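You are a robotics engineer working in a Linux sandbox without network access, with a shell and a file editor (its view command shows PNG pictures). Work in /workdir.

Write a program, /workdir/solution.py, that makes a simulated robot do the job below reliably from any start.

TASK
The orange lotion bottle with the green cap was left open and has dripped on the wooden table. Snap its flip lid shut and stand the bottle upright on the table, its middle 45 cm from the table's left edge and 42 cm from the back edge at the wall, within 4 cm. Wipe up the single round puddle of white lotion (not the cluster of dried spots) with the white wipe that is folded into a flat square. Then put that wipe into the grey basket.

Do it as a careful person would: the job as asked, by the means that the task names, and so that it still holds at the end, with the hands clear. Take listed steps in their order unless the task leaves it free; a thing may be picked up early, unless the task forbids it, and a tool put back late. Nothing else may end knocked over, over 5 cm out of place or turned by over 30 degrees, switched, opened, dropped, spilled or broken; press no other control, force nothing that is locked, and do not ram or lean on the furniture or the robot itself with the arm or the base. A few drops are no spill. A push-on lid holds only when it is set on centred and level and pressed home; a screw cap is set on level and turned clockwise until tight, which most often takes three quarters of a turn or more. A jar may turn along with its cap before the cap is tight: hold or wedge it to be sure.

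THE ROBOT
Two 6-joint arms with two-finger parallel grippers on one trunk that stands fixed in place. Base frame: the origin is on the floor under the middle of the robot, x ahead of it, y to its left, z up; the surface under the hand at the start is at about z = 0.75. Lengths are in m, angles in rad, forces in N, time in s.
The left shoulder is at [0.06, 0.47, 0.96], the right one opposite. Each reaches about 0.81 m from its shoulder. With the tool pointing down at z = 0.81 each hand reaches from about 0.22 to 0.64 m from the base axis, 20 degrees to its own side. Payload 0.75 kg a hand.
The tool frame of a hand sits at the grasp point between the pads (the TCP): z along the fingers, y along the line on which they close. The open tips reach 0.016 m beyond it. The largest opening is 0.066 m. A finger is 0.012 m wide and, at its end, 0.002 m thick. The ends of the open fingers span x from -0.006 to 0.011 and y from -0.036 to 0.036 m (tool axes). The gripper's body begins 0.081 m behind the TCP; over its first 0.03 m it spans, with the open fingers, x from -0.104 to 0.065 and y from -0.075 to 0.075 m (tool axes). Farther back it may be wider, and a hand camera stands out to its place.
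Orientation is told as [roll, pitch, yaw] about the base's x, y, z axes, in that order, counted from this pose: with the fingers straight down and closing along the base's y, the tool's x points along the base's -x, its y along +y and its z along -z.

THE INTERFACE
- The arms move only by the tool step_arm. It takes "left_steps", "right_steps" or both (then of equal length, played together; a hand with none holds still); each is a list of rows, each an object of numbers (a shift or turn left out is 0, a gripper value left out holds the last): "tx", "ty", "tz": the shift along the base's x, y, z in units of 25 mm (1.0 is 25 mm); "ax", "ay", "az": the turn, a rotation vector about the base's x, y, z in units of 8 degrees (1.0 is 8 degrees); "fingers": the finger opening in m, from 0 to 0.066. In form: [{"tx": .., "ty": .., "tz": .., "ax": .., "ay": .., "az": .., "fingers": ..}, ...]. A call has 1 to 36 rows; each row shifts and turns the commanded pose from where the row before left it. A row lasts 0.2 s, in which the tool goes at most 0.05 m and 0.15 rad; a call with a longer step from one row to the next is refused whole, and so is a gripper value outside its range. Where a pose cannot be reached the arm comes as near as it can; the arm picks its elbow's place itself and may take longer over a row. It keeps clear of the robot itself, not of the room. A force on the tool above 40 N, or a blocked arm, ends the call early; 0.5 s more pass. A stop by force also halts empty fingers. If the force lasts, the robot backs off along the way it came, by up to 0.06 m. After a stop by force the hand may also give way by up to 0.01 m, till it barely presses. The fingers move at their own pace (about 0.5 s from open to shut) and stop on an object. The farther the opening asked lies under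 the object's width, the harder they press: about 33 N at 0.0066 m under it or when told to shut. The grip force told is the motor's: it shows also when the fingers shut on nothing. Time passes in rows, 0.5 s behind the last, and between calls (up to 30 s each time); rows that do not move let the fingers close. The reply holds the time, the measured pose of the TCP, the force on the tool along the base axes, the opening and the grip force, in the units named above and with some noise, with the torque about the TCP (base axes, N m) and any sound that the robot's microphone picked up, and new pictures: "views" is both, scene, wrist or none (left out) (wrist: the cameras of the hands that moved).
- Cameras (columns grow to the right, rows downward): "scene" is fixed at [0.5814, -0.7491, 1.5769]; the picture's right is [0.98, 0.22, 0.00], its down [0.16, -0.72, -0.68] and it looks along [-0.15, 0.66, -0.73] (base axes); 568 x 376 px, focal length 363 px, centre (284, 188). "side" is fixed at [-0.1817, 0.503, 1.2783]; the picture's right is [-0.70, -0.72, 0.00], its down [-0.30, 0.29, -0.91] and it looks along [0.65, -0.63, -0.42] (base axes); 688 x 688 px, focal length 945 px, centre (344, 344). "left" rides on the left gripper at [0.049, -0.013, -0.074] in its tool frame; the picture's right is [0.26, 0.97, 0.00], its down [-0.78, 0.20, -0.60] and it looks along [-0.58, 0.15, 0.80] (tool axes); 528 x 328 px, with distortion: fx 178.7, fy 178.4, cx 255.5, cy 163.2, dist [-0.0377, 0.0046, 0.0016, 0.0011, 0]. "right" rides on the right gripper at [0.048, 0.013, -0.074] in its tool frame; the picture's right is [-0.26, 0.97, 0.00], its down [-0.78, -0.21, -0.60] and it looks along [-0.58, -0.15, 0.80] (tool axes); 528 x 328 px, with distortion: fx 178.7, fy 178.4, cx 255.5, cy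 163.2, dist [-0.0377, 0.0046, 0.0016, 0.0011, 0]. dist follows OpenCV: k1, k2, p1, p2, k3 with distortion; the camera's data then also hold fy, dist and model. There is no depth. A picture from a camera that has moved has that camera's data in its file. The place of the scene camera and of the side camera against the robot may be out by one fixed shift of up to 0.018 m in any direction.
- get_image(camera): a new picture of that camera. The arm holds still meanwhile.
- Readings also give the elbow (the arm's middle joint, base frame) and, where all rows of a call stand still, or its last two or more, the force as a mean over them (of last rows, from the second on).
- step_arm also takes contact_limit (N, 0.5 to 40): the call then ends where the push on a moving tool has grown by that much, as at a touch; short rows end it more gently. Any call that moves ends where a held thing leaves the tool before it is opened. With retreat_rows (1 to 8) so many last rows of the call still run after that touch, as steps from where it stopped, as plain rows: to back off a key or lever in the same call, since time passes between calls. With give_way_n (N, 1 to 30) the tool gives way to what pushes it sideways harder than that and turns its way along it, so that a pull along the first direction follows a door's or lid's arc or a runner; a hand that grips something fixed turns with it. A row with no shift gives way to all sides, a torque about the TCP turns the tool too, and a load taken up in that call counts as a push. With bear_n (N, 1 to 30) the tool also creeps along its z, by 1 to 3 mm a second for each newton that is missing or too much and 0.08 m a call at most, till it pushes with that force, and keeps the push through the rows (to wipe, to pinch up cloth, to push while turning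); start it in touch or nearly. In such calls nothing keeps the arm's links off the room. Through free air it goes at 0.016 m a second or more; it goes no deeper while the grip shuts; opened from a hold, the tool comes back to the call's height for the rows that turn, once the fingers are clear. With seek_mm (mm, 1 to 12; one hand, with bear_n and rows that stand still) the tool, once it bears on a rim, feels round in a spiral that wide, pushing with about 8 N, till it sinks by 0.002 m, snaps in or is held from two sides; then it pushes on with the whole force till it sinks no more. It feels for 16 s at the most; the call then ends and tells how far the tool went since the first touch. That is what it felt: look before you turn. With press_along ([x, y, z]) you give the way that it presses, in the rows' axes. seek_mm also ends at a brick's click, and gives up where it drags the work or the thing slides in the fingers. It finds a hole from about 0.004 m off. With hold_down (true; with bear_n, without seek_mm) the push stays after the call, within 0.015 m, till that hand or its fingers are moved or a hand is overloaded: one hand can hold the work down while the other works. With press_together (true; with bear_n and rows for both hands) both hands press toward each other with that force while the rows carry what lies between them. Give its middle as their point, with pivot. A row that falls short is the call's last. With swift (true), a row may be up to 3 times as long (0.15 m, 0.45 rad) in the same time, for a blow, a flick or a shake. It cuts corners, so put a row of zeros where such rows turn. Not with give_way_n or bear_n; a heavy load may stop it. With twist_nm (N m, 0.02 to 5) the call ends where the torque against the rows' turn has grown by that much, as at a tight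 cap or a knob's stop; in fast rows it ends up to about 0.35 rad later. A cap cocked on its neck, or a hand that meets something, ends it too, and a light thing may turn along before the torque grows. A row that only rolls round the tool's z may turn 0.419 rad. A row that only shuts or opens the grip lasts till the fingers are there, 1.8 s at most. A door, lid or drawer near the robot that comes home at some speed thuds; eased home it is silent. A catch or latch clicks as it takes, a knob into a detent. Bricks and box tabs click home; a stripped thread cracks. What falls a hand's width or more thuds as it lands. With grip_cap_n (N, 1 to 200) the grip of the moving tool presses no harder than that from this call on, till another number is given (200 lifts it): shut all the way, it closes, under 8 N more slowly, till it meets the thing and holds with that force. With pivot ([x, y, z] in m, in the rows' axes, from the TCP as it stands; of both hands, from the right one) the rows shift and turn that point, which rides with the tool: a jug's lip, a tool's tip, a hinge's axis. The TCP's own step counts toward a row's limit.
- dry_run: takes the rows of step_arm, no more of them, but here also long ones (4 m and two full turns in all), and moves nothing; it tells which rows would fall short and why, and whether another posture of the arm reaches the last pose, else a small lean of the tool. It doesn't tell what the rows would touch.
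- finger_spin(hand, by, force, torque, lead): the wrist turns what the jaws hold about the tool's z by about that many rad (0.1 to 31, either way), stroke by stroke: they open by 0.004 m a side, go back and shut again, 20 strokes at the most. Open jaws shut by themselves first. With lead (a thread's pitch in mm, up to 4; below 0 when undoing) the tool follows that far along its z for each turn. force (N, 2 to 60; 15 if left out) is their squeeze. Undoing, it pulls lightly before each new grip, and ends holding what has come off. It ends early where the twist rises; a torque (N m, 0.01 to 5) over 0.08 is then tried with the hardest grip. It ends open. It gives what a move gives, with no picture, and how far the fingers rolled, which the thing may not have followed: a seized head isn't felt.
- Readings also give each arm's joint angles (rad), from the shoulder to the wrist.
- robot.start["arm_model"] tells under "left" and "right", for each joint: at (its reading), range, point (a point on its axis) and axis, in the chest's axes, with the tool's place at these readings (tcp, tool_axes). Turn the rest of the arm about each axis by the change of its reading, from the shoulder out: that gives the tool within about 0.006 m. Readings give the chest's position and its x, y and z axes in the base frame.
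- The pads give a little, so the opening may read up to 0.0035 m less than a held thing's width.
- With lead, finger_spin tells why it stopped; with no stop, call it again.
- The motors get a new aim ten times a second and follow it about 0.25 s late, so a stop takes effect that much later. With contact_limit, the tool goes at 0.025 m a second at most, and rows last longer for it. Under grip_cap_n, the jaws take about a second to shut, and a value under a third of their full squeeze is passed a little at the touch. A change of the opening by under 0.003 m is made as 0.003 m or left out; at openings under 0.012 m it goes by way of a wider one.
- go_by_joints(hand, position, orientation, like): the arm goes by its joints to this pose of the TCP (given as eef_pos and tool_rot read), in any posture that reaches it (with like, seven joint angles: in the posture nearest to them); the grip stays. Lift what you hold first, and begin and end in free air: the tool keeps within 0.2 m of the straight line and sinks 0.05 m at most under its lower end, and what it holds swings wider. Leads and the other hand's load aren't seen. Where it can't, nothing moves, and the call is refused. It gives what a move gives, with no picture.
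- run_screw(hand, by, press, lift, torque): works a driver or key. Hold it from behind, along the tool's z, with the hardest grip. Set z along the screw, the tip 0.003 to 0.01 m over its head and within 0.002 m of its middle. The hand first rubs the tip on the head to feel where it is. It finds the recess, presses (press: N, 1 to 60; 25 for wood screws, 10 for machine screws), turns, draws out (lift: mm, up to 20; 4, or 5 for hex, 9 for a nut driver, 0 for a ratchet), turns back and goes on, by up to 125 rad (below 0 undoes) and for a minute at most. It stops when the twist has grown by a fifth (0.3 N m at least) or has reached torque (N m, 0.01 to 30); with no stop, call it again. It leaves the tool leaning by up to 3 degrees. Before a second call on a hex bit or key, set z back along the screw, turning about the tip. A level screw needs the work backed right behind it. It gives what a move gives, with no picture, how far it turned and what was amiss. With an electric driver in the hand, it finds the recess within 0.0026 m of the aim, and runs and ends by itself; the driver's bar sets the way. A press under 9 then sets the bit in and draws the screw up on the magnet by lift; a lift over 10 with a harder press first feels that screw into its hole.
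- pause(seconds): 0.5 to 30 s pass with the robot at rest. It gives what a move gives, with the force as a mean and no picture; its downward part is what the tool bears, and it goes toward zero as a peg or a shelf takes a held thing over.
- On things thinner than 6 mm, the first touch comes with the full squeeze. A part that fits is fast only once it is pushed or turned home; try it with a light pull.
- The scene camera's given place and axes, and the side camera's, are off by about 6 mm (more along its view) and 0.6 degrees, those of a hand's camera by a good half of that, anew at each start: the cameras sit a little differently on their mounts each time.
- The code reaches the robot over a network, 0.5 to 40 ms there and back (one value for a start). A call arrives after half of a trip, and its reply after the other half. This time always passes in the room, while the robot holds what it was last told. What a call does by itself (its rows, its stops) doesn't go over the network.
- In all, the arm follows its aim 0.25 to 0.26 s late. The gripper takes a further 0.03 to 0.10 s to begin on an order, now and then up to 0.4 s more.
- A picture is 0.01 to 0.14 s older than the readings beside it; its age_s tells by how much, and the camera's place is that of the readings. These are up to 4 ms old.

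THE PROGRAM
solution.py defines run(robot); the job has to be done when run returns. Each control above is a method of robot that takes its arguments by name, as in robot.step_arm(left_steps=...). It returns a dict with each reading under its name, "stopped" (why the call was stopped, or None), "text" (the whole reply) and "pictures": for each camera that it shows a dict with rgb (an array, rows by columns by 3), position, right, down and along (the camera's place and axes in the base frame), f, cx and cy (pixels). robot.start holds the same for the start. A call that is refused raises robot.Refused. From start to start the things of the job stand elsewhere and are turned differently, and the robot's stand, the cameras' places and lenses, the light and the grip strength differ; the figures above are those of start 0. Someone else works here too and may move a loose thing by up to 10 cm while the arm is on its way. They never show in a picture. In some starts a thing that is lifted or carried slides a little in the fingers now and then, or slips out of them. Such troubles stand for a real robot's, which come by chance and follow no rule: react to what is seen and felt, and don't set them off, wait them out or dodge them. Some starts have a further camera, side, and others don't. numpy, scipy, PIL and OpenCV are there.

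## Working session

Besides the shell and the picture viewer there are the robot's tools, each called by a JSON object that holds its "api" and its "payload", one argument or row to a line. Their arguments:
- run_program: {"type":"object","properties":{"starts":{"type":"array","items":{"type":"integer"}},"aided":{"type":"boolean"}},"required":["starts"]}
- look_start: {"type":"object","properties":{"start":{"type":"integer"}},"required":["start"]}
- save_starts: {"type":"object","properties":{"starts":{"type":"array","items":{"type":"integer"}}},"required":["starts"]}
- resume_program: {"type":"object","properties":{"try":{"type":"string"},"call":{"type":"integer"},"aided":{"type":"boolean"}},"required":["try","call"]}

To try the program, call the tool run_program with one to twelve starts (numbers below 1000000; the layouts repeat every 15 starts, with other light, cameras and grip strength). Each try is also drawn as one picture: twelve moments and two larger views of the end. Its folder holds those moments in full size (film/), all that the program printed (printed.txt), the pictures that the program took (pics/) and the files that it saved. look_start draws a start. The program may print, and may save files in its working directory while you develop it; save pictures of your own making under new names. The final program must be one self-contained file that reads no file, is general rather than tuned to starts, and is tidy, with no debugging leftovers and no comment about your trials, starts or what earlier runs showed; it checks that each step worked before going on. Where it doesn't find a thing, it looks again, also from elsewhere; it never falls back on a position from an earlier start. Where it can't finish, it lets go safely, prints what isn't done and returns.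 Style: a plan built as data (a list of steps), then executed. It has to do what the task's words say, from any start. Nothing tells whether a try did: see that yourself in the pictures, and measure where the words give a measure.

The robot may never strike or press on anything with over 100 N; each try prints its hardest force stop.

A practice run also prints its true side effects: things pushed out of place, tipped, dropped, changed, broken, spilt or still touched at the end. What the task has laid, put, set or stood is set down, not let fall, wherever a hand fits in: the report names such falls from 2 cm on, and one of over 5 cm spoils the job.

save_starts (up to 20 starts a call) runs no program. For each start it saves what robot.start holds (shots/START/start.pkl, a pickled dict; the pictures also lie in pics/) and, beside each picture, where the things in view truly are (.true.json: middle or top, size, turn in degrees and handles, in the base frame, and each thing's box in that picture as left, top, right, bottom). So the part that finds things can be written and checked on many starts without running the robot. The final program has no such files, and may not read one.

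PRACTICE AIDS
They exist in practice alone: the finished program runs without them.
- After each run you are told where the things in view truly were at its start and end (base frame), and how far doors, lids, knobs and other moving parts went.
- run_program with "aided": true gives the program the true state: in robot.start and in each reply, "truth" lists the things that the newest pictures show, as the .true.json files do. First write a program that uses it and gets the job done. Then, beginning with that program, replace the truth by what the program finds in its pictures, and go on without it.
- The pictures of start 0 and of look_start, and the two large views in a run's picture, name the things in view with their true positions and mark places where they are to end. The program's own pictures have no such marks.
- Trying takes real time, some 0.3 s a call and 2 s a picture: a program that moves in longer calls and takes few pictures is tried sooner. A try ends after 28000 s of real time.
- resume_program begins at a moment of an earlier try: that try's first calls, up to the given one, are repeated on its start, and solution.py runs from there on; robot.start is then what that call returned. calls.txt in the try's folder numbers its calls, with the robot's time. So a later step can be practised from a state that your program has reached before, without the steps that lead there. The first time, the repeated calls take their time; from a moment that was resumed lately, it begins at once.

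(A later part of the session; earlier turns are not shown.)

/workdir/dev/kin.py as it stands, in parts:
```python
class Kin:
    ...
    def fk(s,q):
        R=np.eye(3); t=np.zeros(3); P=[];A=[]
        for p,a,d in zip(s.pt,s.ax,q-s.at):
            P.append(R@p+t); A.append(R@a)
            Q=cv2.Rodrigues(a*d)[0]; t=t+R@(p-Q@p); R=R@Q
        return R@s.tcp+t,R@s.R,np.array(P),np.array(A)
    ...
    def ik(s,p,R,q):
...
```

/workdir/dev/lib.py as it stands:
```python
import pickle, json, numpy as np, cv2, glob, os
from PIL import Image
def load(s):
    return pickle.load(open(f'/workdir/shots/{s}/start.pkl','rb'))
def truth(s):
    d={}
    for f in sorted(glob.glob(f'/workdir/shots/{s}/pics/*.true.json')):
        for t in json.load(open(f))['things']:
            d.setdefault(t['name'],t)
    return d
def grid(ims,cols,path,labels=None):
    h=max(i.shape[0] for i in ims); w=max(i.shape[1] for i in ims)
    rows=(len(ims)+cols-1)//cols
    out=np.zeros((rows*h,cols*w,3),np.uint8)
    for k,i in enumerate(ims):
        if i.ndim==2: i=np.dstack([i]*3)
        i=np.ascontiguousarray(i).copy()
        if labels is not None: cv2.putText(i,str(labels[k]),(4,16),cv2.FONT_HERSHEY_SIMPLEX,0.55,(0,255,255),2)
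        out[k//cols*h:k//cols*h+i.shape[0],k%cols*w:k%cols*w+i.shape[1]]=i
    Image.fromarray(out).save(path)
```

```bash
cd /workdir; grep -v '^left_\|^right_\|^chest' $(ls -d runs/* | tail -1)/printed.txt | cut -c1-220
```

```text
1  right t=1.7 cmd [ 0.35 -0.25  1.03] err [ 1.5  1.9 -0.6] rot [-0.2  0.6 -0.2] F [13.4, 11.2, 6.6] w 0.066 0.2 pos [ 0.3515 -0.2481  1.0294] []
2  left t=3.2 cmd [0.3521 0.1227 0.967 ] err [-2.5901  4.6523  1.7   ] rot [ 0.6 -0.2 -0.2] F [-10.7, 12.7, -2.9] w 0.0 23.1 pos [0.3495 0.1274 0.9687] []
3  left t=5.0 cmd [0.3521 0.1227 0.916 ] err [-0.5901  1.6523  5.7   ] rot [ 0.1 -0.7 -0.1] F [3.1, -1.8, 7.0] w 0.0 23.3 pos [0.3515 0.1244 0.9217] []
4  left t=5.7 cmd [0.3527 0.1211 0.9103] err [-0.0802  1.7045  5.5   ] rot [-0.  -0.7 -0.1] F [3.4, -3.1, 6.6] w 0.0 23.2 pos [0.3526 0.1228 0.9158] []
     lid 100.0 [0.342, 0.151, 0.877] bottle [0.337, 0.165, 0.809] -161.0 0 []
6  left t=6.4 cmd [0.3508 0.1248 0.9105] err [-0.7249  0.3898  0.8   ] rot [ 0.4 -0.4 -0.1] F [5.8, -7.4, 5.2] w 0.0 22.8 pos [0.3501 0.1252 0.9113] []
     lid 100.0 [0.342, 0.151, 0.877] bottle [0.337, 0.165, 0.809] -161.0 0 []
8  left t=7.2 cmd [0.3501 0.1299 0.9152] err [-1.7243 -1.2919 -7.2   ] rot [ 0.9  0.1 -0.1] F [10.1, -12.1, -0.8] w 0.0 22.2 pos [0.3484 0.1286 0.908 ] []
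     lid 100.0 [0.342, 0.151, 0.877] bottle [0.337, 0.165, 0.809] -161.0 0 []
10  left t=7.9 cmd [0.3498 0.1353 0.9232] err [ -1.7784  -1.6405 -11.2   ] rot [ 1.2  0.3 -0.1] F [11.3, -14.7, -2.2] w 0.0 23.0 pos [0.348  0.1337 0.912 ] []
     lid 100.0 [0.342, 0.151, 0.877] bottle [0.337, 0.165, 0.809] -161.0 0 []
12  left t=8.6 cmd [0.3485 0.1395 0.9272] err [-1.3871 -1.0561 -9.8   ] rot [ 1.1  0.3 -0.1] F [11.8, -14.6, -2.1] w 0.0 23.2 pos [0.3471 0.1384 0.9174] []
     lid 100.0 [0.342, 0.151, 0.877] bottle [0.337, 0.165, 0.809] -161.0 0 []
14  left t=9.4 cmd [0.3468 0.1426 0.9258] err [-1.5505 -0.2387 -8.9   ] rot [ 1.4  0.5 -0.1] F [11.5, -15.6, -0.4] w 0.0 22.8 pos [0.3452 0.1424 0.9169] []
     lid 100.0 [0.342, 0.152, 0.877] bottle [0.337, 0.165, 0.81] -161.0 0 []
16  left t=10.1 cmd [0.3456 0.1456 0.9249] err [-2.1685 -0.2883 -8.9   ] rot [ 1.4  0.5 -0.1] F [11.6, -15.8, 1.0] w 0.0 23.2 pos [0.3434 0.1453 0.916 ] []
     lid 100.0 [0.341, 0.154, 0.878] bottle [0.336, 0.166, 0.81] -161.0 1 []
18  left t=10.9 cmd [0.3448 0.1494 0.9249] err [-1.3412 -1.1048 -7.9   ] rot [ 1.4  0.5 -0.1] F [11.5, -14.6, 0.6] w 0.0 22.8 pos [0.3435 0.1483 0.917 ] []
     lid 100.0 [0.34, 0.157, 0.878] bottle [0.336, 0.167, 0.81] -161.0 2 []
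20  left t=11.6 cmd [0.3427 0.154  0.9239] err [-0.7685  0.5117 -8.4   ] rot [ 1.4  0.5 -0.1] F [11.4, -14.3, 0.2] w 0.0 22.6 pos [0.3419 0.1545 0.9155] []
     lid 100.0 [0.338, 0.163, 0.879] bottle [0.335, 0.17, 0.81] -161.0 5 []
22  left t=12.3 cmd [0.3408 0.1561 0.9244] err [-0.9505  0.6613 -8.3   ] rot [ 1.4  0.5 -0.1] F [12.1, -13.2, -0.7] w 0.0 23.3 pos [0.3398 0.1568 0.9161] []
     lid 100.0 [0.337, 0.165, 0.879] bottle [0.335, 0.171, 0.81] -161.0 6 []
24  left t=13.1 cmd [0.3396 0.1598 0.9243] err [-1.2871 -0.7561 -8.3   ] rot [ 1.4  0.5 -0.1] F [11.1, -14.8, 0.1] w 0.0 23.0 pos [0.3383 0.159  0.916 ] []
     lid 100.0 [0.336, 0.167, 0.879] bottle [0.334, 0.172, 0.81] -161.0 7 []
26  left t=13.8 cmd [0.3386 0.1649 0.9243] err [-1.0784 -0.3405 -8.3   ] rot [ 1.4  0.6 -0.1] F [11.5, -14.1, 0.4] w 0.0 23.2 pos [0.3375 0.1646 0.916 ] []
     lid 100.0 [0.335, 0.172, 0.879] bottle [0.334, 0.174, 0.811] -161.0 9 []
28  left t=14.6 cmd [0.337  0.1683 0.9243] err [-1.1243 -0.3919 -7.8   ] rot [ 1.3  0.5 -0.1] F [11.3, -15.1, 1.3] w 0.0 22.9 pos [0.3359 0.1679 0.9165] []
     lid 100.0 [0.334, 0.174, 0.88] bottle [0.333, 0.176, 0.811] -161.0 11 []
30  left t=15.3 cmd [0.3357 0.1721 0.9238] err [-0.8249  0.2898 -8.8   ] rot [ 1.3  0.6 -0.1] F [10.9, -14.3, -0.2] w 0.0 22.9 pos [0.3349 0.1724 0.915 ] []
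     lid 100.0 [0.333, 0.179, 0.88] bottle [0.333, 0.178, 0.811] -161.0 13 []
32  left t=16.1 cmd [0.3357 0.1721 0.9208] err [-1.3249  1.2898 -6.8   ] rot [ 1.3  0.5 -0.1] F [11.6, -14.2, 0.2] w 0.0 23.4 pos [0.3344 0.1734 0.914 ] []
     lid 100.0 [0.329, 0.193, 0.878] bottle [0.331, 0.184, 0.81] -161.0 19 []
34  left t=16.8 cmd [0.3357 0.1721 0.9178] err [-1.2249  1.3898 -5.4   ] rot [ 1.1  0.4 -0.1] F [9.9, -10.6, 1.4] w 0.0 22.3 pos [0.3345 0.1735 0.9124] ['heard: thud']
     lid 98.0 [0.298, 0.3, 0.779] bottle [0.316, 0.235, 0.765] -164.0 91 ['heard: thud']
36  left t=17.6 cmd [0.3357 0.1721 0.9148] err [-1.3249  1.2898 -3.7   ] rot [ 1.   0.2 -0.1] F [9.1, -10.8, 1.4] w 0.0 23.1 pos [0.3344 0.1734 0.9111] []
     lid 98.0 [0.298, 0.3, 0.779] bottle [0.316, 0.235, 0.765] -164.0 91 []
38  left t=18.3 cmd [0.3357 0.1721 0.9118] err [-1.5249  1.4898 -2.8   ] rot [ 0.9  0.1 -0.1] F [8.7, -9.3, 2.3] w 0.0 22.9 pos [0.3342 0.1736 0.909 ] []
     lid 98.0 [0.298, 0.3, 0.779] bottle [0.316, 0.235, 0.765] -164.0 91 []
40  left t=19.0 cmd [0.3357 0.1721 0.9088] err [-1.0249  1.1898 -0.6   ] rot [ 0.6 -0.1 -0.1] F [7.4, -8.0, 3.4] w 0.0 22.8 pos [0.3347 0.1733 0.9082] []
     lid 98.0 [0.298, 0.3, 0.779] bottle [0.316, 0.235, 0.765] -164.0 91 []
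42  left t=19.8 cmd [0.3357 0.1721 0.9058] err [-0.4249  0.5898  1.1   ] rot [ 0.3 -0.3 -0.1] F [5.7, -6.8, 3.8] w 0.0 23.1 pos [0.3353 0.1727 0.9069] []
     lid 98.0 [0.298, 0.3, 0.779] bottle [0.316, 0.235, 0.765] -164.0 91 []
44  left t=20.5 cmd [0.3357 0.1721 0.9028] err [-0.4249  0.1898  3.3   ] rot [ 0.2 -0.5 -0.1] F [4.9, -4.3, 5.7] w 0.0 23.6 pos [0.3353 0.1723 0.9061] []
     lid 98.0 [0.298, 0.3, 0.779] bottle [0.316, 0.235, 0.765] -164.0 91 []
46  left t=21.2 cmd [0.3357 0.1721 0.8998] err [-0.5249  0.6898  4.4   ] rot [ 0.1 -0.6 -0.1] F [3.3, -3.7, 5.7] w 0.0 22.8 pos [0.3352 0.1728 0.9042] []
     lid 98.0 [0.298, 0.3, 0.779] bottle [0.316, 0.235, 0.765] -164.0 91 []
48  left t=22.0 cmd [0.3357 0.1721 0.8968] err [-0.5249  0.5898  6.    ] rot [ 0.  -0.7 -0.1] F [2.8, -3.0, 5.9] w 0.0 22.9 pos [0.3352 0.1727 0.9028] []
     lid 98.0 [0.298, 0.3, 0.779] bottle [0.316, 0.235, 0.765] -164.0 91 []
50  left t=22.7 cmd [0.3357 0.1721 0.8938] err [-0.2249  0.0898  6.3   ] rot [-0.1 -0.8 -0.1] F [2.8, -2.8, 5.9] w 0.0 23.2 pos [0.3355 0.1722 0.9001] []
     lid 98.0 [0.298, 0.3, 0.779] bottle [0.316, 0.235, 0.765] -164.0 91 []
time_s: 22.7
left joints allow a turn about the tool's z of: [4.189, -1.745]
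52  left t=24.5 cmd [0.3357 0.1721 0.9538] err [ -2.5249   3.4898 -12.8   ] rot [1.7 0.9 0.1] F [-0.1, 1.4, -9.6] w 0.0 23.4 pos [0.3332 0.1756 0.941 ] []
     lid 98.0 [0.298, 0.3, 0.779] bottle [0.316, 0.235, 0.765] -164.0 91 []
```

```bash
cd /workdir; python3 -c "
import pickle
L=pickle.load(open('runs/002_start0/log.pkl','rb'))
for t in L[2]['truth']: print(t)
print(L[9].get('truth'))
"; ls runs/002_start0/film; cat runs/002_start0/pics/002_left.json
```

```text
{'name': 'hand lotion flip lid', 'centre': [0.344, 0.146, 0.891], 'handles': [[0.344, 0.145, 0.905]], 'moves': 'turns', 'axis': [0.95, 0.32, 0.0], 'pivot': [0.342, 0.151, 0.877], 'now': 100.0, 'shut_open': [0.0, 150.0]}
{'name': 'hand lotion bottle', 'centre': [0.337, 0.165, 0.809], 'size': [0.055, 0.031, 0.119], 'yaw': -161.0, 'tilt': 0, 'foot_top_z': [0.75, 0.869]}
{'name': 'wooden table', 'top': [0.498, -0.08, 0.75], 'size': [1.24, 0.725], 'yaw': -90.0}
{'name': 'folded wet wipe', 'centre': [0.339, 0.012, 0.752], 'corners': [[0.38, 0.045, 0.754], [0.305, 0.05, 0.75], [0.301, -0.025, 0.75], [0.375, -0.03, 0.753]], 'top_z': 0.758, 'own_corners': [[0.306, 0.05, 0.75], [0.305, 0.05, 0.75], [0.306, 0.049, 0.751], [0.307, 0.05, 0.751]], 'lies_open': 0.27}
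{'name': 'plastic basket', 'centre': [0.557, -0.286, 0.788], 'size': [0.264, 0.351, 0.077], 'yaw': -96.0, 'tilt': 0, 'foot_top_z': [0.75, 0.827]}
{'name': 'hand lotion cap', 'centre': [0.337, 0.165, 0.868], 'size': [0.054, 0.028, 0.016], 'yaw': -161.0, 'tilt': 0, 'foot_top_z': [0.86, 0.877]}
{'name': 'crumpled wet wipe', 'centre': [0.486, -0.21, 0.762], 'corners': [[0.545, -0.189, 0.753], [0.425, -0.165, 0.779], [0.425, -0.234, 0.759], [0.542, -0.257, 0.769]], 'top_z': 0.779, 'own_corners': [[0.425, -0.165, 0.779], [0.448, -0.244, 0.753], [0.516, -0.268, 0.771], [0.516, -0.17, 0.753]], 'lies_open': 0.53}
{'name': 'fresh wet wipe', 'centre': [0.519, -0.33, 0.76], 'corners': [[0.598, -0.291, 0.759], [0.449, -0.275, 0.759], [0.439, -0.368, 0.759], [0.588, -0.384, 0.759]], 'top_z': 0.76, 'own_corners': [[0.446, -0.303, 0.76], [0.442, -0.34, 0.76], [0.591, -0.356, 0.76], [0.595, -0.319, 0.76]], 'lies_open': 0.66}
{'name': 'pack of wet wipes', 'centre': [0.519, -0.331, 0.759], 'corners': [[0.636, -0.275, 0.76], [0.416, -0.252, 0.76], [0.402, -0.384, 0.76], [0.621, -0.408, 0.76]], 'top_z': 0.768}
{'name': 'dish cloth', 'centre': [0.493, -0.542, 0.751], 'corners': [[0.587, -0.45, 0.751], [0.398, -0.443, 0.751], [0.393, -0.631, 0.751], [0.581, -0.638, 0.751]], 'top_z': 0.752, 'own_corners': [[0.398, -0.443, 0.751], [0.393, -0.631, 0.751], [0.581, -0.638, 0.751], [0.587, -0.45, 0.751]], 'lies_open': 1.0}
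[{'name': 'hand lotion flip lid', 'centre': [0.344, 0.146, 0.891], 'handles': [[0.344, 0.145, 0.905]], 'moves': 'turns', 'axis': [0.95, 0.32, 0.0], 'pivot': [0.342, 0.151, 0.877], 'now': 100.0, 'shut_open': [0.0, 150.0]}, {'name': 'hand lotion bottle', 'centre': [0.337, 0.165, 0.809], 'size': [0.055, 0.031, 0.119], 'yaw': -161.0, 'tilt': 0, 'foot_top_z': [0.75, 0.869]}, {'name': 'wooden table', 'top': [0.498, -0.08, 0.75], 'size': [1.24, 0.725], 'yaw': -90.0}, {'name': 'folded wet wipe', 'centre': [0.339, 0.012, 0.752], 'corners': [[0.38, 0.045, 0.754], [0.305, 0.05, 0.75], [0.301, -0.025, 0.75], [0.375, -0.03, 0.753]], 'top_z': 0.758, 'own_corners': [[0.306, 0.05, 0.75], [0.305, 0.05, 0.75], [0.306, 0.049, 0.751], [0.307, 0.05, 0.751]], 'lies_open': 0.27}, {'name': 'plastic basket', 'centre': [0.557, -0.286, 0.788], 'size': [0.264, 0.351, 0.077], 'yaw': -96.0, 'tilt': 0, 'foot_top_z': [0.75, 0.827]}, {'name': 'hand lotion cap', 'centre': [0.337, 0.165, 0.868], 'size': [0.054, 0.028, 0.016], 'yaw': -161.0, 'tilt': 0, 'foot_top_z': [0.86, 0.877]}, {'name': 'crumpled wet wipe', 'centre': [0.486, -0.21, 0.762], 'corners': [[0.545, -0.189, 0.753], [0.425, -0.165, 0.779], [0.425, -0.234, 0.759], [0.542, -0.257, 0.769]], 'top_z': 0.779, 'own_corners': [[0.425, -0.165, 0.779], [0.448, -0.244, 0.753], [0.516, -0.268, 0.771], [0.516, -0.17, 0.753]], 'lies_open': 0.53}, {'name': 'fresh wet wipe', 'centre': [0.519, -0.33, 0.76], 'corners': [[0.598, -0.291, 0.759], [0.449, -0.275, 0.759], [0.439, -0.368, 0.759], [0.588, -0.384, 0.759]], 'top_z': 0.76, 'own_corners': [[0.446, -0.303, 0.76], [0.442, -0.34, 0.76], [0.591, -0.356, 0.76], [0.595, -0.319, 0.76]], 'lies_open': 0.66}, {'name': 'pack of wet wipes', 'centre': [0.519, -0.331, 0.759], 'corners': [[0.636, -0.275, 0.76], [0.416,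 -0.252, 0.76], [0.402, -0.384, 0.76], [0.621, -0.408, 0.76]], 'top_z': 0.768}, {'name': 'dish cloth', 'centre': [0.493, -0.542, 0.751], 'corners': [[0.587, -0.45, 0.751], [0.398, -0.443, 0.751], [0.393, -0.631, 0.751], [0.581, -0.638, 0.751]], 'top_z': 0.752, 'own_corners': [[0.398, -0.443, 0.751], [0.393, -0.631, 0.751], [0.581, -0.638, 0.751], [0.587, -0.45, 0.751]], 'lies_open': 1.0}, {'name': 'elbow rub flip lid', 'centre': [0.751, 0.221, 0.893], 'handles': [[0.736, 0.222, 0.892]], 'moves': 'turns', 'axis': [0.07, 1.0, 0.0], 'pivot': [0.766, 0.22, 0.89], 'now': -0.0, 'shut_open': [0.0, 150.0]}]
00_0s.png
01_5s.png
02_11s.png
03_11s.png
04_16s.png
05_21s.png
06_26s.png
07_31s.png
08_36s.png
09_36s.png
10_41s.png
11_42s.png
{"position": [0.2607, 0.1527, 1.0603], "right": [-0.2587, 0.9659, -0.005], "down": [0.7718, 0.2097, 0.6003], "along": [0.5809, 0.1514, -0.7997], "f": 178.7, "cx": 255.5, "cy": 163.2, "fy": 178.4, "dist": [-0.0377, 0.0046, 0.0016, 0.0011, 0], "model": "radial", "age_s": 0.034}
```

```bash
cd /workdir; cat > dev/head.py <<'EOF'
import numpy as np, cv2, pickle, time
from scipy.spatial.transform import Rotation as Rot
DOWN=np.diag([-1.,1.,-1.]); Z=np.array([0,0,1.])
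def rpy2R(r): return Rot.from_euler('xyz',r).as_matrix()@DOWN
def Rz(a): return Rot.from_rotvec([0,0,a]).as_matrix()
def Ry(a): return Rot.from_rotvec([0,a,0]).as_matrix()
def Rx(a): return Rot.from_rotvec([a,0,0]).as_matrix()
def aim(yaw,tilt): return Rz(np.radians(yaw))@Ry(-np.radians(tilt))@DOWN
np.set_printoptions(precision=4,suppress=True,linewidth=200)
EOF
cat dev/kin.py >> dev/head.py
cat >> dev/head.py <<'EOF'
class X:
    def __init__(s,robot,start=None):
        s.r=robot; s.last=start or robot.start; s.log=[robot.start]; s.truth={}
        s.upd(robot.start)
        s.cmd={h:[s.pos(h),s.rot(h)] for h in('left','right')}
        s.kin={h:Kin(robot.start,h) for h in('left','right')}
        s.lead={h:np.radians([0.25,1.2,0.9,0.2,0.55,0.25]) for h in('left','right')}
    def upd(s,rep):
        if 'left_eef_pos' in rep: s.last=rep
        for t in (rep.get('truth') or []): s.truth[t['name']]=t
    def pos(s,h): return np.array(s.last[h+'_eef_pos'],float)
    def rot(s,h): return rpy2R(s.last[h+'_tool_rot'])
    def q(s,h): return np.array(s.last[h+'_joint angles'])[s.kin[h].k]
    def torows(s,h,poses,fingers=None):
        rows=[]
        for p,R in poses:
            p0,R0=s.cmd[h]
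            t=(p-p0)/0.025; a=Rot.from_matrix(R@R0.T).as_rotvec()/np.radians(8)
            n=int(max(1,np.ceil(np.linalg.norm(t)/1.95),np.ceil(np.linalg.norm(a)/1.05)))
            row={k:float(v)/n for k,v in zip(['tx','ty','tz','ax','ay','az'],np.r_[t,a])}
            if fingers is not None: row['fingers']=float(fingers)
            rows+=[dict(row) for _ in range(n)]; s.cmd[h]=[np.array(p,float),R]
        return rows
    def path(s,h,way,v=0.03,w=0.12,relax=True,fingers=None,tag='',**kw):
        K=s.kin[h]; q=s.q(h); p0,R0=s.pos(h),s.rot(h)
        q=K.ik(p0,R0,q); qc=K.ik(*s.cmd[h],q); lead=qc-q if qc is not None else q*0
        D=s.lead[h]; poses=[]
        for p,R in way:
            p=np.array(p,float); R=R0 if R is None else R
            rv=Rot.from_matrix(R@R0.T).as_rotvec()
            n=int(max(1,np.ceil(np.linalg.norm(p-p0)/v),np.ceil(np.linalg.norm(rv)/w)))
            for k in range(1,n+1):
                qn=K.ik(p0+(p-p0)*k/n,Rot.from_rotvec(rv*k/n).as_matrix()@R0,q)
                if qn is None: raise RuntimeError(f'no ik {h} {p0+(p-p0)*k/n}')
                lead=np.clip(lead+8*(qn-q),-D,D); q=qn
                poses.append(K.fk(q+lead)[:2])
            p0,R0=p,R
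        if relax: poses+=[poses[-1],(p0,R0)]
        s.want=(p0,R0,q)
        return s.call(h,s.torows(h,poses,fingers),tag,**kw)
    def move(s,h,p,R=None,**kw): return s.path(h,[(p,R)],**kw)
    def goto(s,h,p,R=None,n=2,tol=0.002,**kw):
        p=np.array(p,float); views=kw.pop('views',None)
        R=s.rot(h) if R is None else R
        r=s.move(h,p,R,**kw); kw.pop('fingers',None)
        for k in range(n):
            if np.linalg.norm(p-s.pos(h))<tol or r['stopped']: break
            r=s.move(h,p,R,**kw)
        if views: s.pic(h)
        return r
    def raw(s,h,d,n=1,tag='raw',fingers=None,**kw):
        p,R=s.cmd[h]; s.want=None
        return s.call(h,s.torows(h,[(p+np.array(d)*k/n,R) for k in range(1,n+1)],fingers),tag,**kw)
    def call(s,h,rows,tag='',**kw):
        for i in range(0,len(rows),36):
            k=dict(kw)
            if i+36<len(rows): k.pop('views',None)
            rep=s.r.step_arm(**{h+'_steps':rows[i:i+36]},**k); s.upd(rep); rep['tag']=tag; rep['cmd']={a:[b[0].copy(),b[1].copy()] for a,b in s.cmd.items()}; s.log.append(rep)
            if rep['stopped'] or 'out of reach' in rep['text'] or 'bear_n' in kw:
                s.cmd[h]=[s.pos(h),s.rot(h)]
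                if 'bear_n' not in kw or rep['stopped']: break
        want=getattr(s,'want',None); e=''
        if want is not None: e=f"err {((s.pos(h)-want[0])*1000).round(1)} dq {np.degrees(s.q(h)-want[2]).round(1)}"
        print(f"{len(s.log)-1} {tag} {h} t={rep['time_s']:.1f}",s.pos(h),e,'F',rep[h+'_ft_force'],'w',rep[h+'_gripper_width'],rep[h+'_grip_force'],[t for t in rep['text'].split('\n') if not t.startswith(('left_','right_','chest','time','stops so','left joints','right joints'))])
        s.want=None
        return rep
    def grip(s,h,w,n=1,**kw):
        return s.call(h,[{'fingers':float(w)}]*n,'grip',**kw)
    def pic(s,c,tag=''):
        rep=s.r.get_image(camera=c); s.upd(rep); rep['tag']=tag; rep['state']={k:v for k,v in s.last.items() if k.startswith(('left_','right_'))}; s.log.append(rep); return rep
    def save(s,name='log.pkl'):
        pickle.dump([dict(r) for r in s.log],open(name,'wb'))
def run(robot):
    x=X(robot)
    try: main(x)
    finally: x.save()
EOF
cat > dev/e3.py <<'EOF'
def show(x):
    w=x.truth['folded wet wipe']; print('    ',{k:v for k,v in w.items() if k!='name'})
def main(x):
    w=np.array(x.truth['folded wet wipe']['centre']); ty=x.truth['wooden table']['top'][1]
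    pud=np.array([0.285,ty-0.045,0.75])
    x.move('left',[0.33,0.35,1.0],DOWN)
    h='right'; R=aim(0,0)
    x.goto(h,pud+[-0.01,0,0.16],R,views='wrist')
    x.goto(h,w+Z*0.10,R,fingers=0.05,views='wrist')
    x.goto(h,w+Z*0.035,R,views='wrist')
    x.call(h,[{'tx':0.0}]*8,'bear',bear_n=5)
    x.pic(h)
    x.call(h,[{'fingers':0.0}]*4,'pinch',bear_n=5)
    x.pic(h); x.pic('side'); show(x)
    x.move(h,x.pos(h)+Z*0.06,R,v=0.015,views='wrist'); x.pic('side'); show(x)
    x.goto(h,pud+Z*0.07,R,views='wrist'); x.pic('side'); show(x)
    x.goto(h,pud+Z*0.03,R)
    x.call(h,[{'tx':0.0}]*8,'bear',bear_n=5); x.pic('side'); x.pic(h); show(x)
    x.move(h,x.pos(h)+Z*0.07,R,v=0.015,views='wrist'); x.pic('side'); show(x)
    x.goto(h,pud+Z*0.03,R)
    x.call(h,[{'tx':0.0}]*6,'bear',bear_n=5)
    for k in range(2):
        rows=[{'ty':0.4}]*3+[{'ty':-0.4}]*6+[{'ty':0.4}]*3
        x.call(h,rows,'wipe',bear_n=5); x.pic('side'); x.pic(h); show(x)
    x.move(h,x.pos(h)+Z*0.08,R,v=0.015,views='wrist'); x.pic('side'); show(x)
EOF
cat dev/head.py dev/e3.py > solution.py
```

```text
(no output)
```

{"api": "run_program", "payload": {
  "starts": [9],
  "aided": true
}}

```text
start 9: the program ran to its end; ended at 45 s after 45 calls; force stops 2, the hardest at 40 N; side effects: wipe folded was laid on the spill, not wiped over it; picture: runs/005_start9/film.png
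truly, at the start (base frame, m): hand lotion flip lid middle [0.425, 0.15, 0.891], turned to 100.0 degrees (shut 0.0, open 150.0); hand lotion bottle middle [0.414, 0.133, 0.809], turned -34.0 degrees; wooden table top [0.498, -0.13, 0.75], turned -90.0 degrees; folded wet wipe middle [0.339, -0.038, 0.752], its own corners [[0.306, 0.0, 0.75], [0.305, 0.0, 0.75], [0.306, -0.001, 0.751], [0.307, 0.0, 0.751]], 27% lying open; plastic basket middle [0.565, -0.202, 0.788], turned -17.0 degrees; hand lotion cap middle [0.414, 0.133, 0.868], turned -34.0 degrees; crumpled wet wipe middle [0.478, -0.258, 0.762], its own corners [[0.422, -0.31, 0.779], [0.503, -0.301, 0.753], [0.539, -0.239, 0.771], [0.444, -0.221, 0.753]], 53% lying open; pack of wet wipes middle [0.602, -0.248, 0.759]; fresh wet wipe middle [0.601, -0.248, 0.76], its own corners [[0.561, -0.314, 0.76], [0.597, -0.325, 0.76], [0.64, -0.181, 0.76], [0.605, -0.171, 0.76]], 67% lying open; elbow rub flip lid middle [0.751, 0.171, 0.893], turned to -0.0 degrees (shut 0.0, open 150.0); night lotion flip lid middle [0.755, 0.249, 0.893], turned to -0.0 degrees (shut 0.0, open 150.0); elbow rub cap middle [0.751, 0.171, 0.88], turned -94.0 degrees; night lotion cap middle [0.755, 0.25, 0.88], turned -86.0 degrees
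truly, at the end (base frame, m): hand lotion flip lid middle [0.425, 0.15, 0.891], turned to 100.0 degrees (shut 0.0, open 150.0); hand lotion bottle middle [0.414, 0.133, 0.809], turned -34.0 degrees; wooden table top [0.498, -0.13, 0.75], turned -90.0 degrees; folded wet wipe middle [0.338, -0.027, 0.752], its own corners [[0.308, 0.012, 0.75], [0.307, 0.012, 0.75], [0.307, 0.011, 0.751], [0.308, 0.011, 0.751]], 27% lying open; plastic basket middle [0.565, -0.202, 0.788], turned -17.0 degrees; crumpled wet wipe middle [0.478, -0.258, 0.762], its own corners [[0.422, -0.31, 0.779], [0.503, -0.301, 0.753], [0.539, -0.239, 0.771], [0.444, -0.221, 0.753]], 53% lying open; hand lotion cap middle [0.414, 0.133, 0.868], turned -34.0 degrees; pack of wet wipes middle [0.602, -0.248, 0.759]; fresh wet wipe middle [0.601, -0.248, 0.76], its own corners [[0.561, -0.314, 0.76], [0.597, -0.325, 0.76], [0.64, -0.181, 0.76], [0.605, -0.171, 0.76]], 67% lying open; night lotion flip lid middle [0.755, 0.249, 0.893], turned to -0.0 degrees (shut 0.0, open 150.0)
truly, parts that move: hand lotion flip lid turns from 0 (shut) to 150 (open) degrees: 100 at the start, 100 to 100 on the way, 100 at the end; elbow rub flip lid turns from 0 (shut) to 150 (open) degrees: -0 at the start, -0 to -0 on the way, -0 at the end; night lotion flip lid turns from 0 (shut) to 150 (open) degrees: -0 at the start, -0 to -0 on the way, -0 at the end; foot talc flip lid turns from 0 (shut) to 150 (open) degrees: -0 at the start, -0 to -0 on the way, -0 at the end
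orners': [[0.308, 0.012, 0.75], [0.307, 0.012, 0.75], [0.307, 0.011, 0.751], [0.308, 0.011, 0.751]], 'lies_open': 0.27}
32  right t=32.6 [ 0.2845 -0.1753  0.8258] err [-0.2  0.2 -9.2] dq [ 0.1  1.5  0.  -0.  -1.   0.2] F [1.0, 2.3, -0.9] w 0.0 25.8 []
     {'centre': [0.338, -0.027, 0.752], 'corners': [[0.381, 0.004, 0.755], [0.307, 0.012, 0.75], [0.299, -0.062, 0.75], [0.372, -0.071, 0.753]], 'top_z': 0.758, 'own_corners': [[0.308, 0.012, 0.75], [0.307, 0.012, 0.75], [0.307, 0.011, 0.751], [0.308, 0.011, 0.751]], 'lies_open': 0.27}
34  right t=34.1 [ 0.281  -0.1797  0.7695] err [ -4.   -4.7 -10.5] dq [ 0.1  1.4  0.6 -0.1 -0.8  0.2] F [-5.1, -7.4, -2.1] w 0.0 26.2 []
35  right t=35.2 [ 0.2842 -0.1768  0.7715] err [-0.8 -1.8 -8.5] dq [-0.   1.3  0.1 -0.1 -0.9  0. ] F [5.4, 6.4, 0.2] w 0.0 25.6 []
36  right t=36.3 [ 0.2835 -0.1758  0.7719] err [-1.5 -0.8 -8.1] dq [ 0.2  1.3  0.  -0.1 -0.8  0.2] F [2.1, 1.4, 1.0] w 0.0 25.7 []
37 bear right t=38.0 [ 0.2843 -0.1748  0.7652]  F [-1.8, -3.6, 12.9] w 0.0 26.2 []
38 wipe right t=39.2 [ 0.2861 -0.1664  0.7651]  F [7.8, 13.4, 0.3] w 0.0 25.7 ['stopped in row 4 (right hand): the force on the tool passed its limit at 40 N (the readings are from after the stop); the commanded pose is now the measured one']
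     {'centre': [0.338, -0.027, 0.752], 'corners': [[0.381, 0.004, 0.755], [0.307, 0.012, 0.75], [0.299, -0.062, 0.75], [0.372, -0.071, 0.753]], 'top_z': 0.758, 'own_corners': [[0.308, 0.012, 0.75], [0.307, 0.012, 0.75], [0.307, 0.011, 0.751], [0.308, 0.011, 0.751]], 'lies_open': 0.27}
41 wipe right t=42.4 [ 0.2867 -0.1828  0.7653]  F [-0.3, 1.7, 3.6] w 0.0 26.2 ['stopped in row 12 (right hand): the force on the tool passed its limit at 40 N (the readings are from after the stop); the commanded pose is now the measured one']
     {'centre': [0.338, -0.027, 0.752], 'corners': [[0.381, 0.004, 0.755], [0.307, 0.012, 0.75], [0.299, -0.062, 0.75], [0.372, -0.071, 0.753]], 'top_z': 0.758, 'own_corners': [[0.308, 0.012, 0.75], [0.307, 0.012, 0.75], [0.307, 0.011, 0.751], [0.308, 0.011, 0.751]], 'lies_open': 0.27}
44  right t=44.6 [ 0.2887 -0.1811  0.8444] err [ 2.   1.7 -0.9] dq [-0.1  0.3 -0.3 -0.  -0.5  0.1] F [5.8, 6.9, 0.1] w 0.0 26.0 []
     {'centre': [0.338, -0.027, 0.752], 'corners': [[0.381, 0.004, 0.755], [0.307, 0.012, 0.75], [0.299, -0.062, 0.75], [0.372, -0.071, 0.753]], 'top_z': 0.758, 'own_corners': [[0.308, 0.012, 0.75], [0.307, 0.012, 0.75], [0.307, 0.011, 0.751], [0.308, 0.011, 0.751]], 'lies_open': 0.27}
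```

```bash
cd /workdir; cat $(ls -d runs/* | tail -1)/printed.txt | cut -c1-330
```

```text
1  left t=2.2 [0.3275 0.35   1.0009] err [-2.5  0.   0.9] dq [-0.1 -0.5  0.3  0.4  0.2 -0. ] F [-2.3, -0.4, -4.2] w 0.0659 0.0 []
2  right t=4.1 [ 0.2706 -0.1756  0.9114] err [-4.4 -0.6  1.4] dq [ 0.5 -0.5  0.5 -0.   0.2  0.4] F [-1.9, -1.9, -3.4] w 0.0659 0.1 []
3  right t=5.2 [ 0.273  -0.175   0.9105] err [-2.   0.   0.5] dq [ 0.3 -0.1  0.2 -0.   0.2  0.1] F [6.5, 9.7, 0.5] w 0.0659 0.1 []
4  right t=6.4 [ 0.2745 -0.1753  0.9104] err [-0.5 -0.3  0.4] dq [ 0.1 -0.1  0.2 -0.  -0.1  0.1] F [7.2, 9.5, -1.3] w 0.0659 0.0 []
6  right t=8.5 [ 0.337  -0.0406  0.8496] err [-2.  -2.6 -2.4] dq [ 0.1 -0.1  0.8 -0.  -0.3  0.1] F [-4.3, -4.6, -1.4] w 0.0499 0.1 []
7  right t=9.6 [ 0.338  -0.0412  0.8484] err [-1.  -3.2 -3.6] dq [-0.1 -0.   0.8 -0.  -0.3  0.1] F [-4.8, -8.3, -2.4] w 0.0499 0.0 []
8  right t=10.8 [ 0.3363 -0.0392  0.8479] err [-2.7 -1.2 -4.1] dq [ 0.2 -0.   0.9 -0.  -0.7  0.1] F [7.3, 12.4, 1.8] w 0.0499 0.0 []
10  right t=12.3 [ 0.3351 -0.0444  0.7786] err [-3.9 -6.4 -8.4] dq [-0.  -0.   1.9 -0.  -1.1  0.1] F [-2.0, -4.0, -2.0] w 0.0499 0.1 []
11  right t=13.4 [ 0.3364 -0.0425  0.7808] err [-2.6 -4.5 -6.2] dq [-0.  -0.   1.4 -0.  -0.9  0.1] F [8.0, 11.8, -1.3] w 0.0499 0.0 []
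12  right t=14.5 [ 0.3359 -0.0418  0.7823] err [-3.1 -3.8 -4.7] dq [-0.  -0.   1.1  0.1 -0.6 -0.1] F [4.6, 7.8, 0.2] w 0.0499 0.0 []
14 bear right t=16.7 [ 0.3383 -0.0387  0.7679]  F [0.6, 1.1, 5.1] w 0.0499 0.1 []
16 pinch right t=18.4 [ 0.3387 -0.0374  0.7663]  F [-2.7, -5.4, 12.2] w 0.0 25.6 []
     {'centre': [0.341, -0.024, 0.752], 'corners': [[0.383, 0.007, 0.754], [0.309, 0.015, 0.75], [0.301, -0.059, 0.75], [0.375, -0.067, 0.754]], 'top_z': 0.758, 'own_corners': [[0.31, 0.016, 0.75], [0.309, 0.015, 0.75], [0.309, 0.014, 0.751], [0.31, 0.015, 0.751]], 'lies_open': 0.27}
19  right t=20.6 [ 0.3364 -0.0407  0.8099] err [ -2.3  -3.3 -16.4] dq [-0.   1.6  0.5 -0.  -0.9 -0. ] F [1.6, 2.3, -1.4] w 0.0 26.0 []
     {'centre': [0.338, -0.027, 0.752], 'corners': [[0.381, 0.004, 0.755], [0.307, 0.012, 0.75], [0.299, -0.062, 0.75], [0.372, -0.071, 0.753]], 'top_z': 0.758, 'own_corners': [[0.308, 0.012, 0.75], [0.307, 0.012, 0.75], [0.307, 0.011, 0.751], [0.308, 0.011, 0.751]], 'lies_open': 0.27}
21  right t=22.6 [ 0.2802 -0.1774  0.8075] err [ -4.8  -2.4 -12.5] dq [ 0.4  1.7  0.5 -0.  -1.1  0.5] F [-1.4, -1.9, -4.1] w 0.0 25.7 []
22  right t=23.7 [ 0.2831 -0.1755  0.8118] err [-1.9 -0.5 -8.2] dq [ 0.2  1.3  0.  -0.  -0.6  0.3] F [2.6, 3.4, 0.2] w 0.0 25.7 []
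23  right t=24.8 [ 0.2834 -0.1753  0.8118] err [-1.6 -0.3 -8.2] dq [ 0.2  1.3  0.  -0.  -0.7  0.3] F [5.3, 7.6, 1.0] w 0.0 25.9 []
     {'centre': [0.338, -0.027, 0.752], 'corners': [[0.381, 0.004, 0.755], [0.307, 0.012, 0.75], [0.299, -0.062, 0.75], [0.372, -0.071, 0.753]], 'top_z': 0.758, 'own_corners': [[0.308, 0.012, 0.75], [0.307, 0.012, 0.75], [0.307, 0.011, 0.751], [0.308, 0.011, 0.751]], 'lies_open': 0.27}
26  right t=26.2 [ 0.2809 -0.1802  0.7677] err [ -4.1  -5.2 -12.3] dq [ 0.1  1.8  0.3 -0.1 -0.4  0.3] F [-4.9, -6.8, -3.7] w 0.0 25.8 []
27  right t=27.4 [ 0.284  -0.1759  0.771 ] err [-1.  -0.9 -9. ] dq [ 0.1  1.5 -0.1 -0.1 -0.8  0.3] F [4.5, 6.2, 1.1] w 0.0 26.0 []
28  right t=28.5 [ 0.2837 -0.1764  0.771 ] err [-1.3 -1.4 -9. ] dq [ 0.1  1.4  0.  -0.1 -0.8  0.3] F [2.4, 3.4, -0.7] w 0.0 25.8 []
29 bear right t=30.6 [ 0.2847 -0.1755  0.765 ]  F [-3.3, -3.3, 17.6] w 0.0 25.8 []
     {'centre': [0.338, -0.027, 0.752], 'corners': [[0.381, 0.004, 0.755], [0.307, 0.012, 0.75], [0.299, -0.062, 0.75], [0.372, -0.071, 0.753]], 'top_z': 0.758, 'own_corners': [[0.308, 0.012, 0.75], [0.307, 0.012, 0.75], [0.307, 0.011, 0.751], [0.308, 0.011, 0.751]], 'lies_open': 0.27}
32  right t=32.6 [ 0.2845 -0.1753  0.8258] err [-0.2  0.2 -9.2] dq [ 0.1  1.5  0.  -0.  -1.   0.2] F [1.0, 2.3, -0.9] w 0.0 25.8 []
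     {'centre': [0.338, -0.027, 0.752], 'corners': [[0.381, 0.004, 0.755], [0.307, 0.012, 0.75], [0.299, -0.062, 0.75], [0.372, -0.071, 0.753]], 'top_z': 0.758, 'own_corners': [[0.308, 0.012, 0.75], [0.307, 0.012, 0.75], [0.307, 0.011, 0.751], [0.308, 0.011, 0.751]], 'lies_open': 0.27}
34  right t=34.1 [ 0.281  -0.1797  0.7695] err [ -4.   -4.7 -10.5] dq [ 0.1  1.4  0.6 -0.1 -0.8  0.2] F [-5.1, -7.4, -2.1] w 0.0 26.2 []
35  right t=35.2 [ 0.2842 -0.1768  0.7715] err [-0.8 -1.8 -8.5] dq [-0.   1.3  0.1 -0.1 -0.9  0. ] F [5.4, 6.4, 0.2] w 0.0 25.6 []
36  right t=36.3 [ 0.2835 -0.1758  0.7719] err [-1.5 -0.8 -8.1] dq [ 0.2  1.3  0.  -0.1 -0.8  0.2] F [2.1, 1.4, 1.0] w 0.0 25.7 []
37 bear right t=38.0 [ 0.2843 -0.1748  0.7652]  F [-1.8, -3.6, 12.9] w 0.0 26.2 []
38 wipe right t=39.2 [ 0.2861 -0.1664  0.7651]  F [7.8, 13.4, 0.3] w 0.0 25.7 ['stopped in row 4 (right hand): the force on the tool passed its limit at 40 N (the readings are from after the stop); the commanded pose is now the measured one']
     {'centre': [0.338, -0.027, 0.752], 'corners': [[0.381, 0.004, 0.755], [0.307, 0.012, 0.75], [0.299, -0.062, 0.75], [0.372, -0.071, 0.753]], 'top_z': 0.758, 'own_corners': [[0.308, 0.012, 0.75], [0.307, 0.012, 0.75], [0.307, 0.011, 0.751], [0.308, 0.011, 0.751]], 'lies_open': 0.27}
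41 wipe right t=42.4 [ 0.2867 -0.1828  0.7653]  F [-0.3, 1.7, 3.6] w 0.0 26.2 ['stopped in row 12 (right hand): the force on the tool passed its limit at 40 N (the readings are from after the stop); the commanded pose is now the measured one']
     {'centre': [0.338, -0.027, 0.752], 'corners': [[0.381, 0.004, 0.755], [0.307, 0.012, 0.75], [0.299, -0.062, 0.75], [0.372, -0.071, 0.753]], 'top_z': 0.758, 'own_corners': [[0.308, 0.012, 0.75], [0.307, 0.012, 0.75], [0.307, 0.011, 0.751], [0.308, 0.011, 0.751]], 'lies_open': 0.27}
44  right t=44.6 [ 0.2887 -0.1811  0.8444] err [ 2.   1.7 -0.9] dq [-0.1  0.3 -0.3 -0.  -0.5  0.1] F [5.8, 6.9, 0.1] w 0.0 26.0 []
     {'centre': [0.338, -0.027, 0.752], 'corners': [[0.381, 0.004, 0.755], [0.307, 0.012, 0.75], [0.299, -0.062, 0.75], [0.372, -0.071, 0.753]], 'top_z': 0.758, 'own_corners': [[0.308, 0.012, 0.75], [0.307, 0.012, 0.75], [0.307, 0.011, 0.751], [0.308, 0.011, 0.751]], 'lies_open': 0.27}
```

```bash
cd /workdir/dev; cat >> lib.py <<'EOF'
def lastrun(k=-1): return sorted(glob.glob('/workdir/runs/*'))[k]
def rlog(run=None): return pickle.load(open((run or lastrun())+'/log.pkl','rb'))
def proj0(c,P):
    d=np.asarray(P,float)-c['position']; return np.stack([c['cx']+c['f']*(d@c['right'])/(d@c['along']),c['cy']+c['f']*(d@c['down'])/(d@c['along'])],-1)
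def crop(c,P,r=0.1,size=(400,300)):
    uv=proj0(c,P); k=c['f']*r/np.linalg.norm(np.asarray(P)-c['position'])
    s=size[0]/(2*k); M=np.array([[s,0,size[0]/2-s*uv[0]],[0,s,size[1]/2-s*uv[1]]])
    return cv2.warpAffine(c['rgb'],M,size,flags=cv2.INTER_CUBIC)
EOF
python3 -c "
from lib import *
L=rlog(); ims=[];lab=[]
for i,r in enumerate(L[1:],1):
    for n,c in r['pictures'].items():
        ims.append(crop(c,[0.31,-0.12,0.77],0.12,(400,250)) if n=='side' else cv2.resize(c['rgb'],(400,250))); lab.append(i)
grid(ims,4,'../view/a.png',lab)
"
```

```text
(no output)
```

View /workdir/view/a.png

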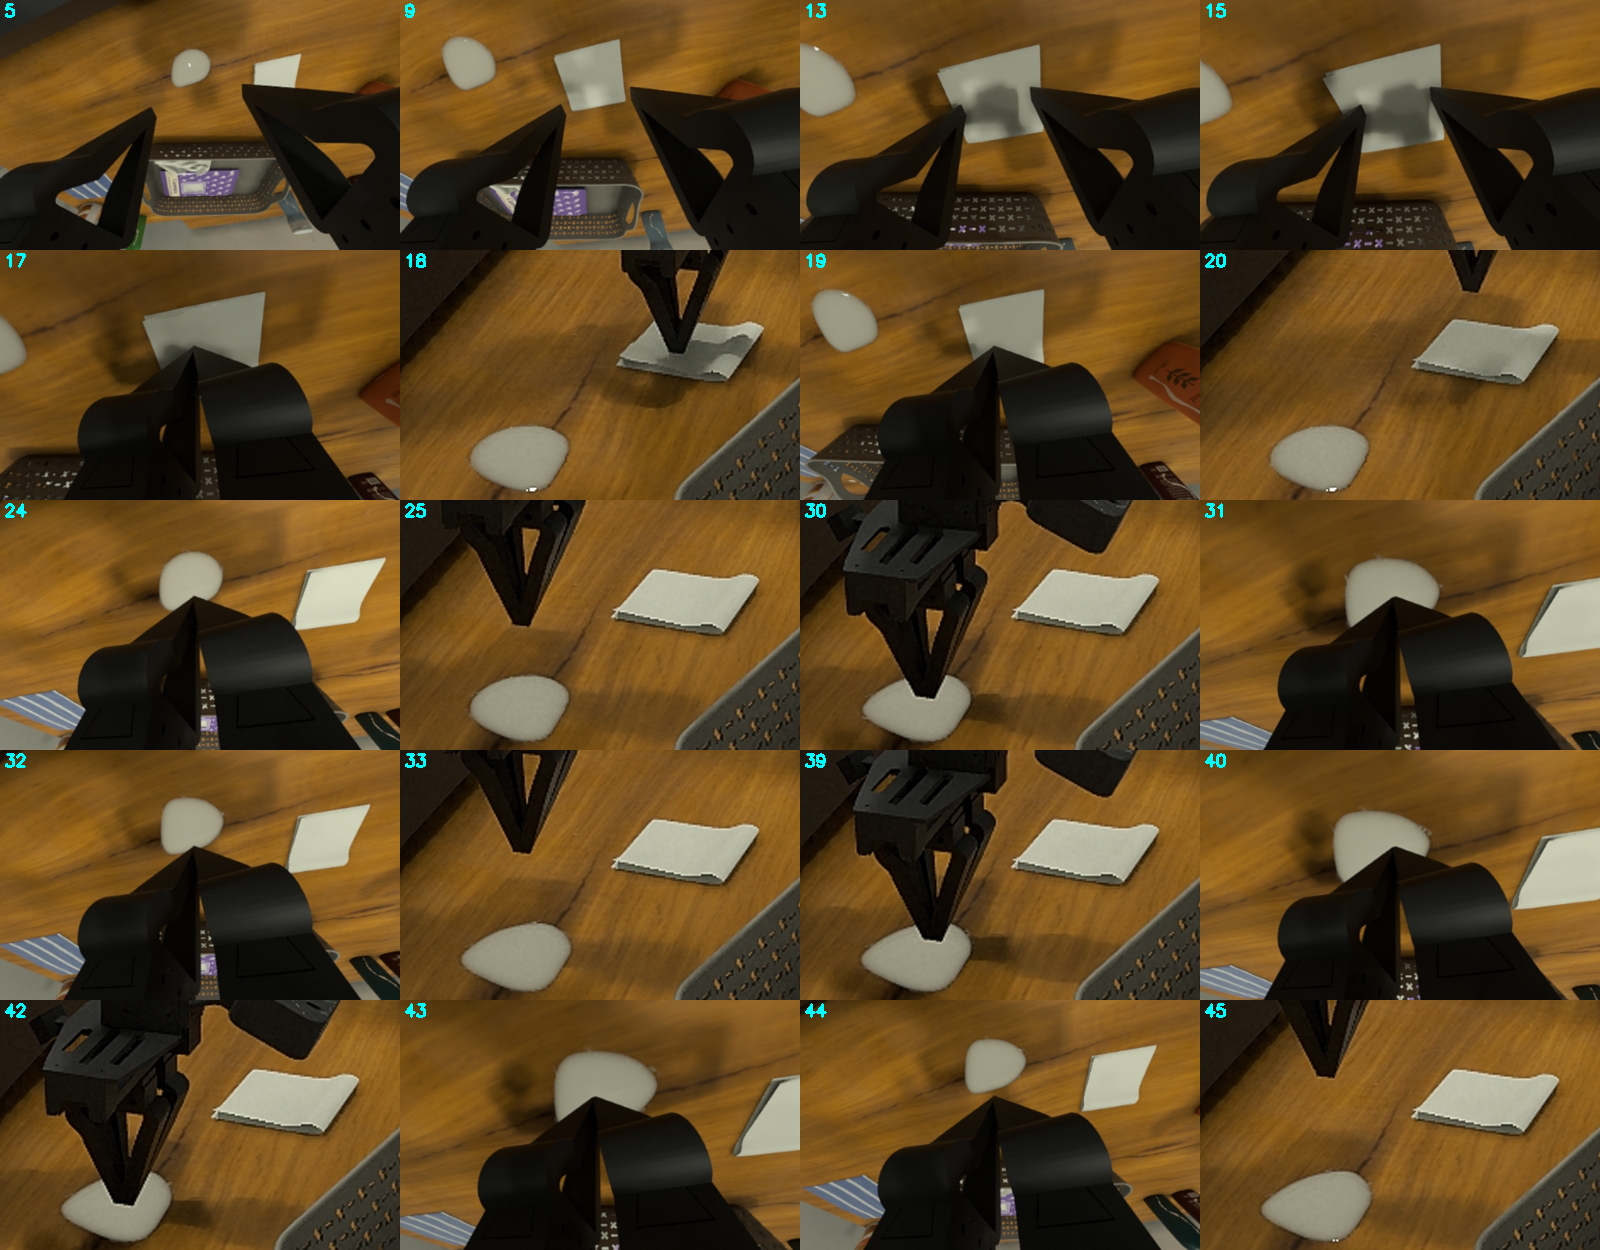

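```bash
cd /workdir; cat > dev/e4.py <<'EOF'
def main(x):
    rng=np.random.default_rng(1)
    def rawto(h,p,R,v=0.03,**kw):
        p0,R0=x.cmd[h]; rv=Rot.from_matrix(R@R0.T).as_rotvec(); p=np.array(p,float)
        n=int(max(1,np.ceil(np.linalg.norm(p-p0)/v),np.ceil(np.linalg.norm(rv)/0.12)))
        x.want=(p,R,x.kin[h].ik(p,R,x.q(h)))
        x.call(h,x.torows(h,[(p0+(p-p0)*k/n,Rot.from_rotvec(rv*k/n).as_matrix()@R0) for k in range(1,n+1)],0.066),**kw)
    rawto('right',[0.30,-0.35,1.03],DOWN)
    rawto('left',[0.33,0.30,1.05],DOWN,views='both')
    for p,y,t in [([0.43,0.30,1.05],0,0),([0.43,0.40,1.05],0,0),([0.33,0.40,1.05],0,0),([0.55,0.38,1.05],0,0),([0.62,0.38,1.05],0,20),([0.40,0.2,1.0],-45,0),([0.40,0.2,1.0],-90,10),([0.40,0.2,1.0],45,10),([0.40,0.2,1.0],-45,30),([0.45,0.12,0.98],-45,45),([0.55,0.05,0.98],-45,55),([0.40,0.2,0.98],-90,50),([0.33,0.3,0.98],0,0)]:
        rawto('left',p,aim(y,t),views='wrist')
    for d in [(0,0,-1),(0,0,1),(1,0,0),(-1,0,0),(0,1,0),(0,-1,0)]:
        for k in range(2): rawto('left',x.cmd['left'][0]+0.015*np.array(d),DOWN,v=0.008)
        x.want=(*x.cmd['left'],x.kin['left'].ik(*x.cmd['left'],x.q('left')))
        x.call('left',[{'tx':0.0}]*5,'wait')
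    rawto('left',[0.33,0.40,1.05],DOWN)
    for p,y,t in [([0.30,-0.2,1.0],0,0),([0.40,-0.2,1.0],0,0),([0.32,-0.1,1.0],0,0),([0.32,-0.1,1.0],45,0),([0.32,-0.1,0.87],0,0),([0.32,-0.1,0.87],60,15),([0.35,-0.05,1.0],60,30),([0.40,0.05,1.0],90,45),([0.5,-0.25,1.0],25,20)]:
        rawto('right',p,aim(y,t),views='wrist')
EOF
cat dev/head.py dev/e4.py > solution.py
```

```text
(no output)
```

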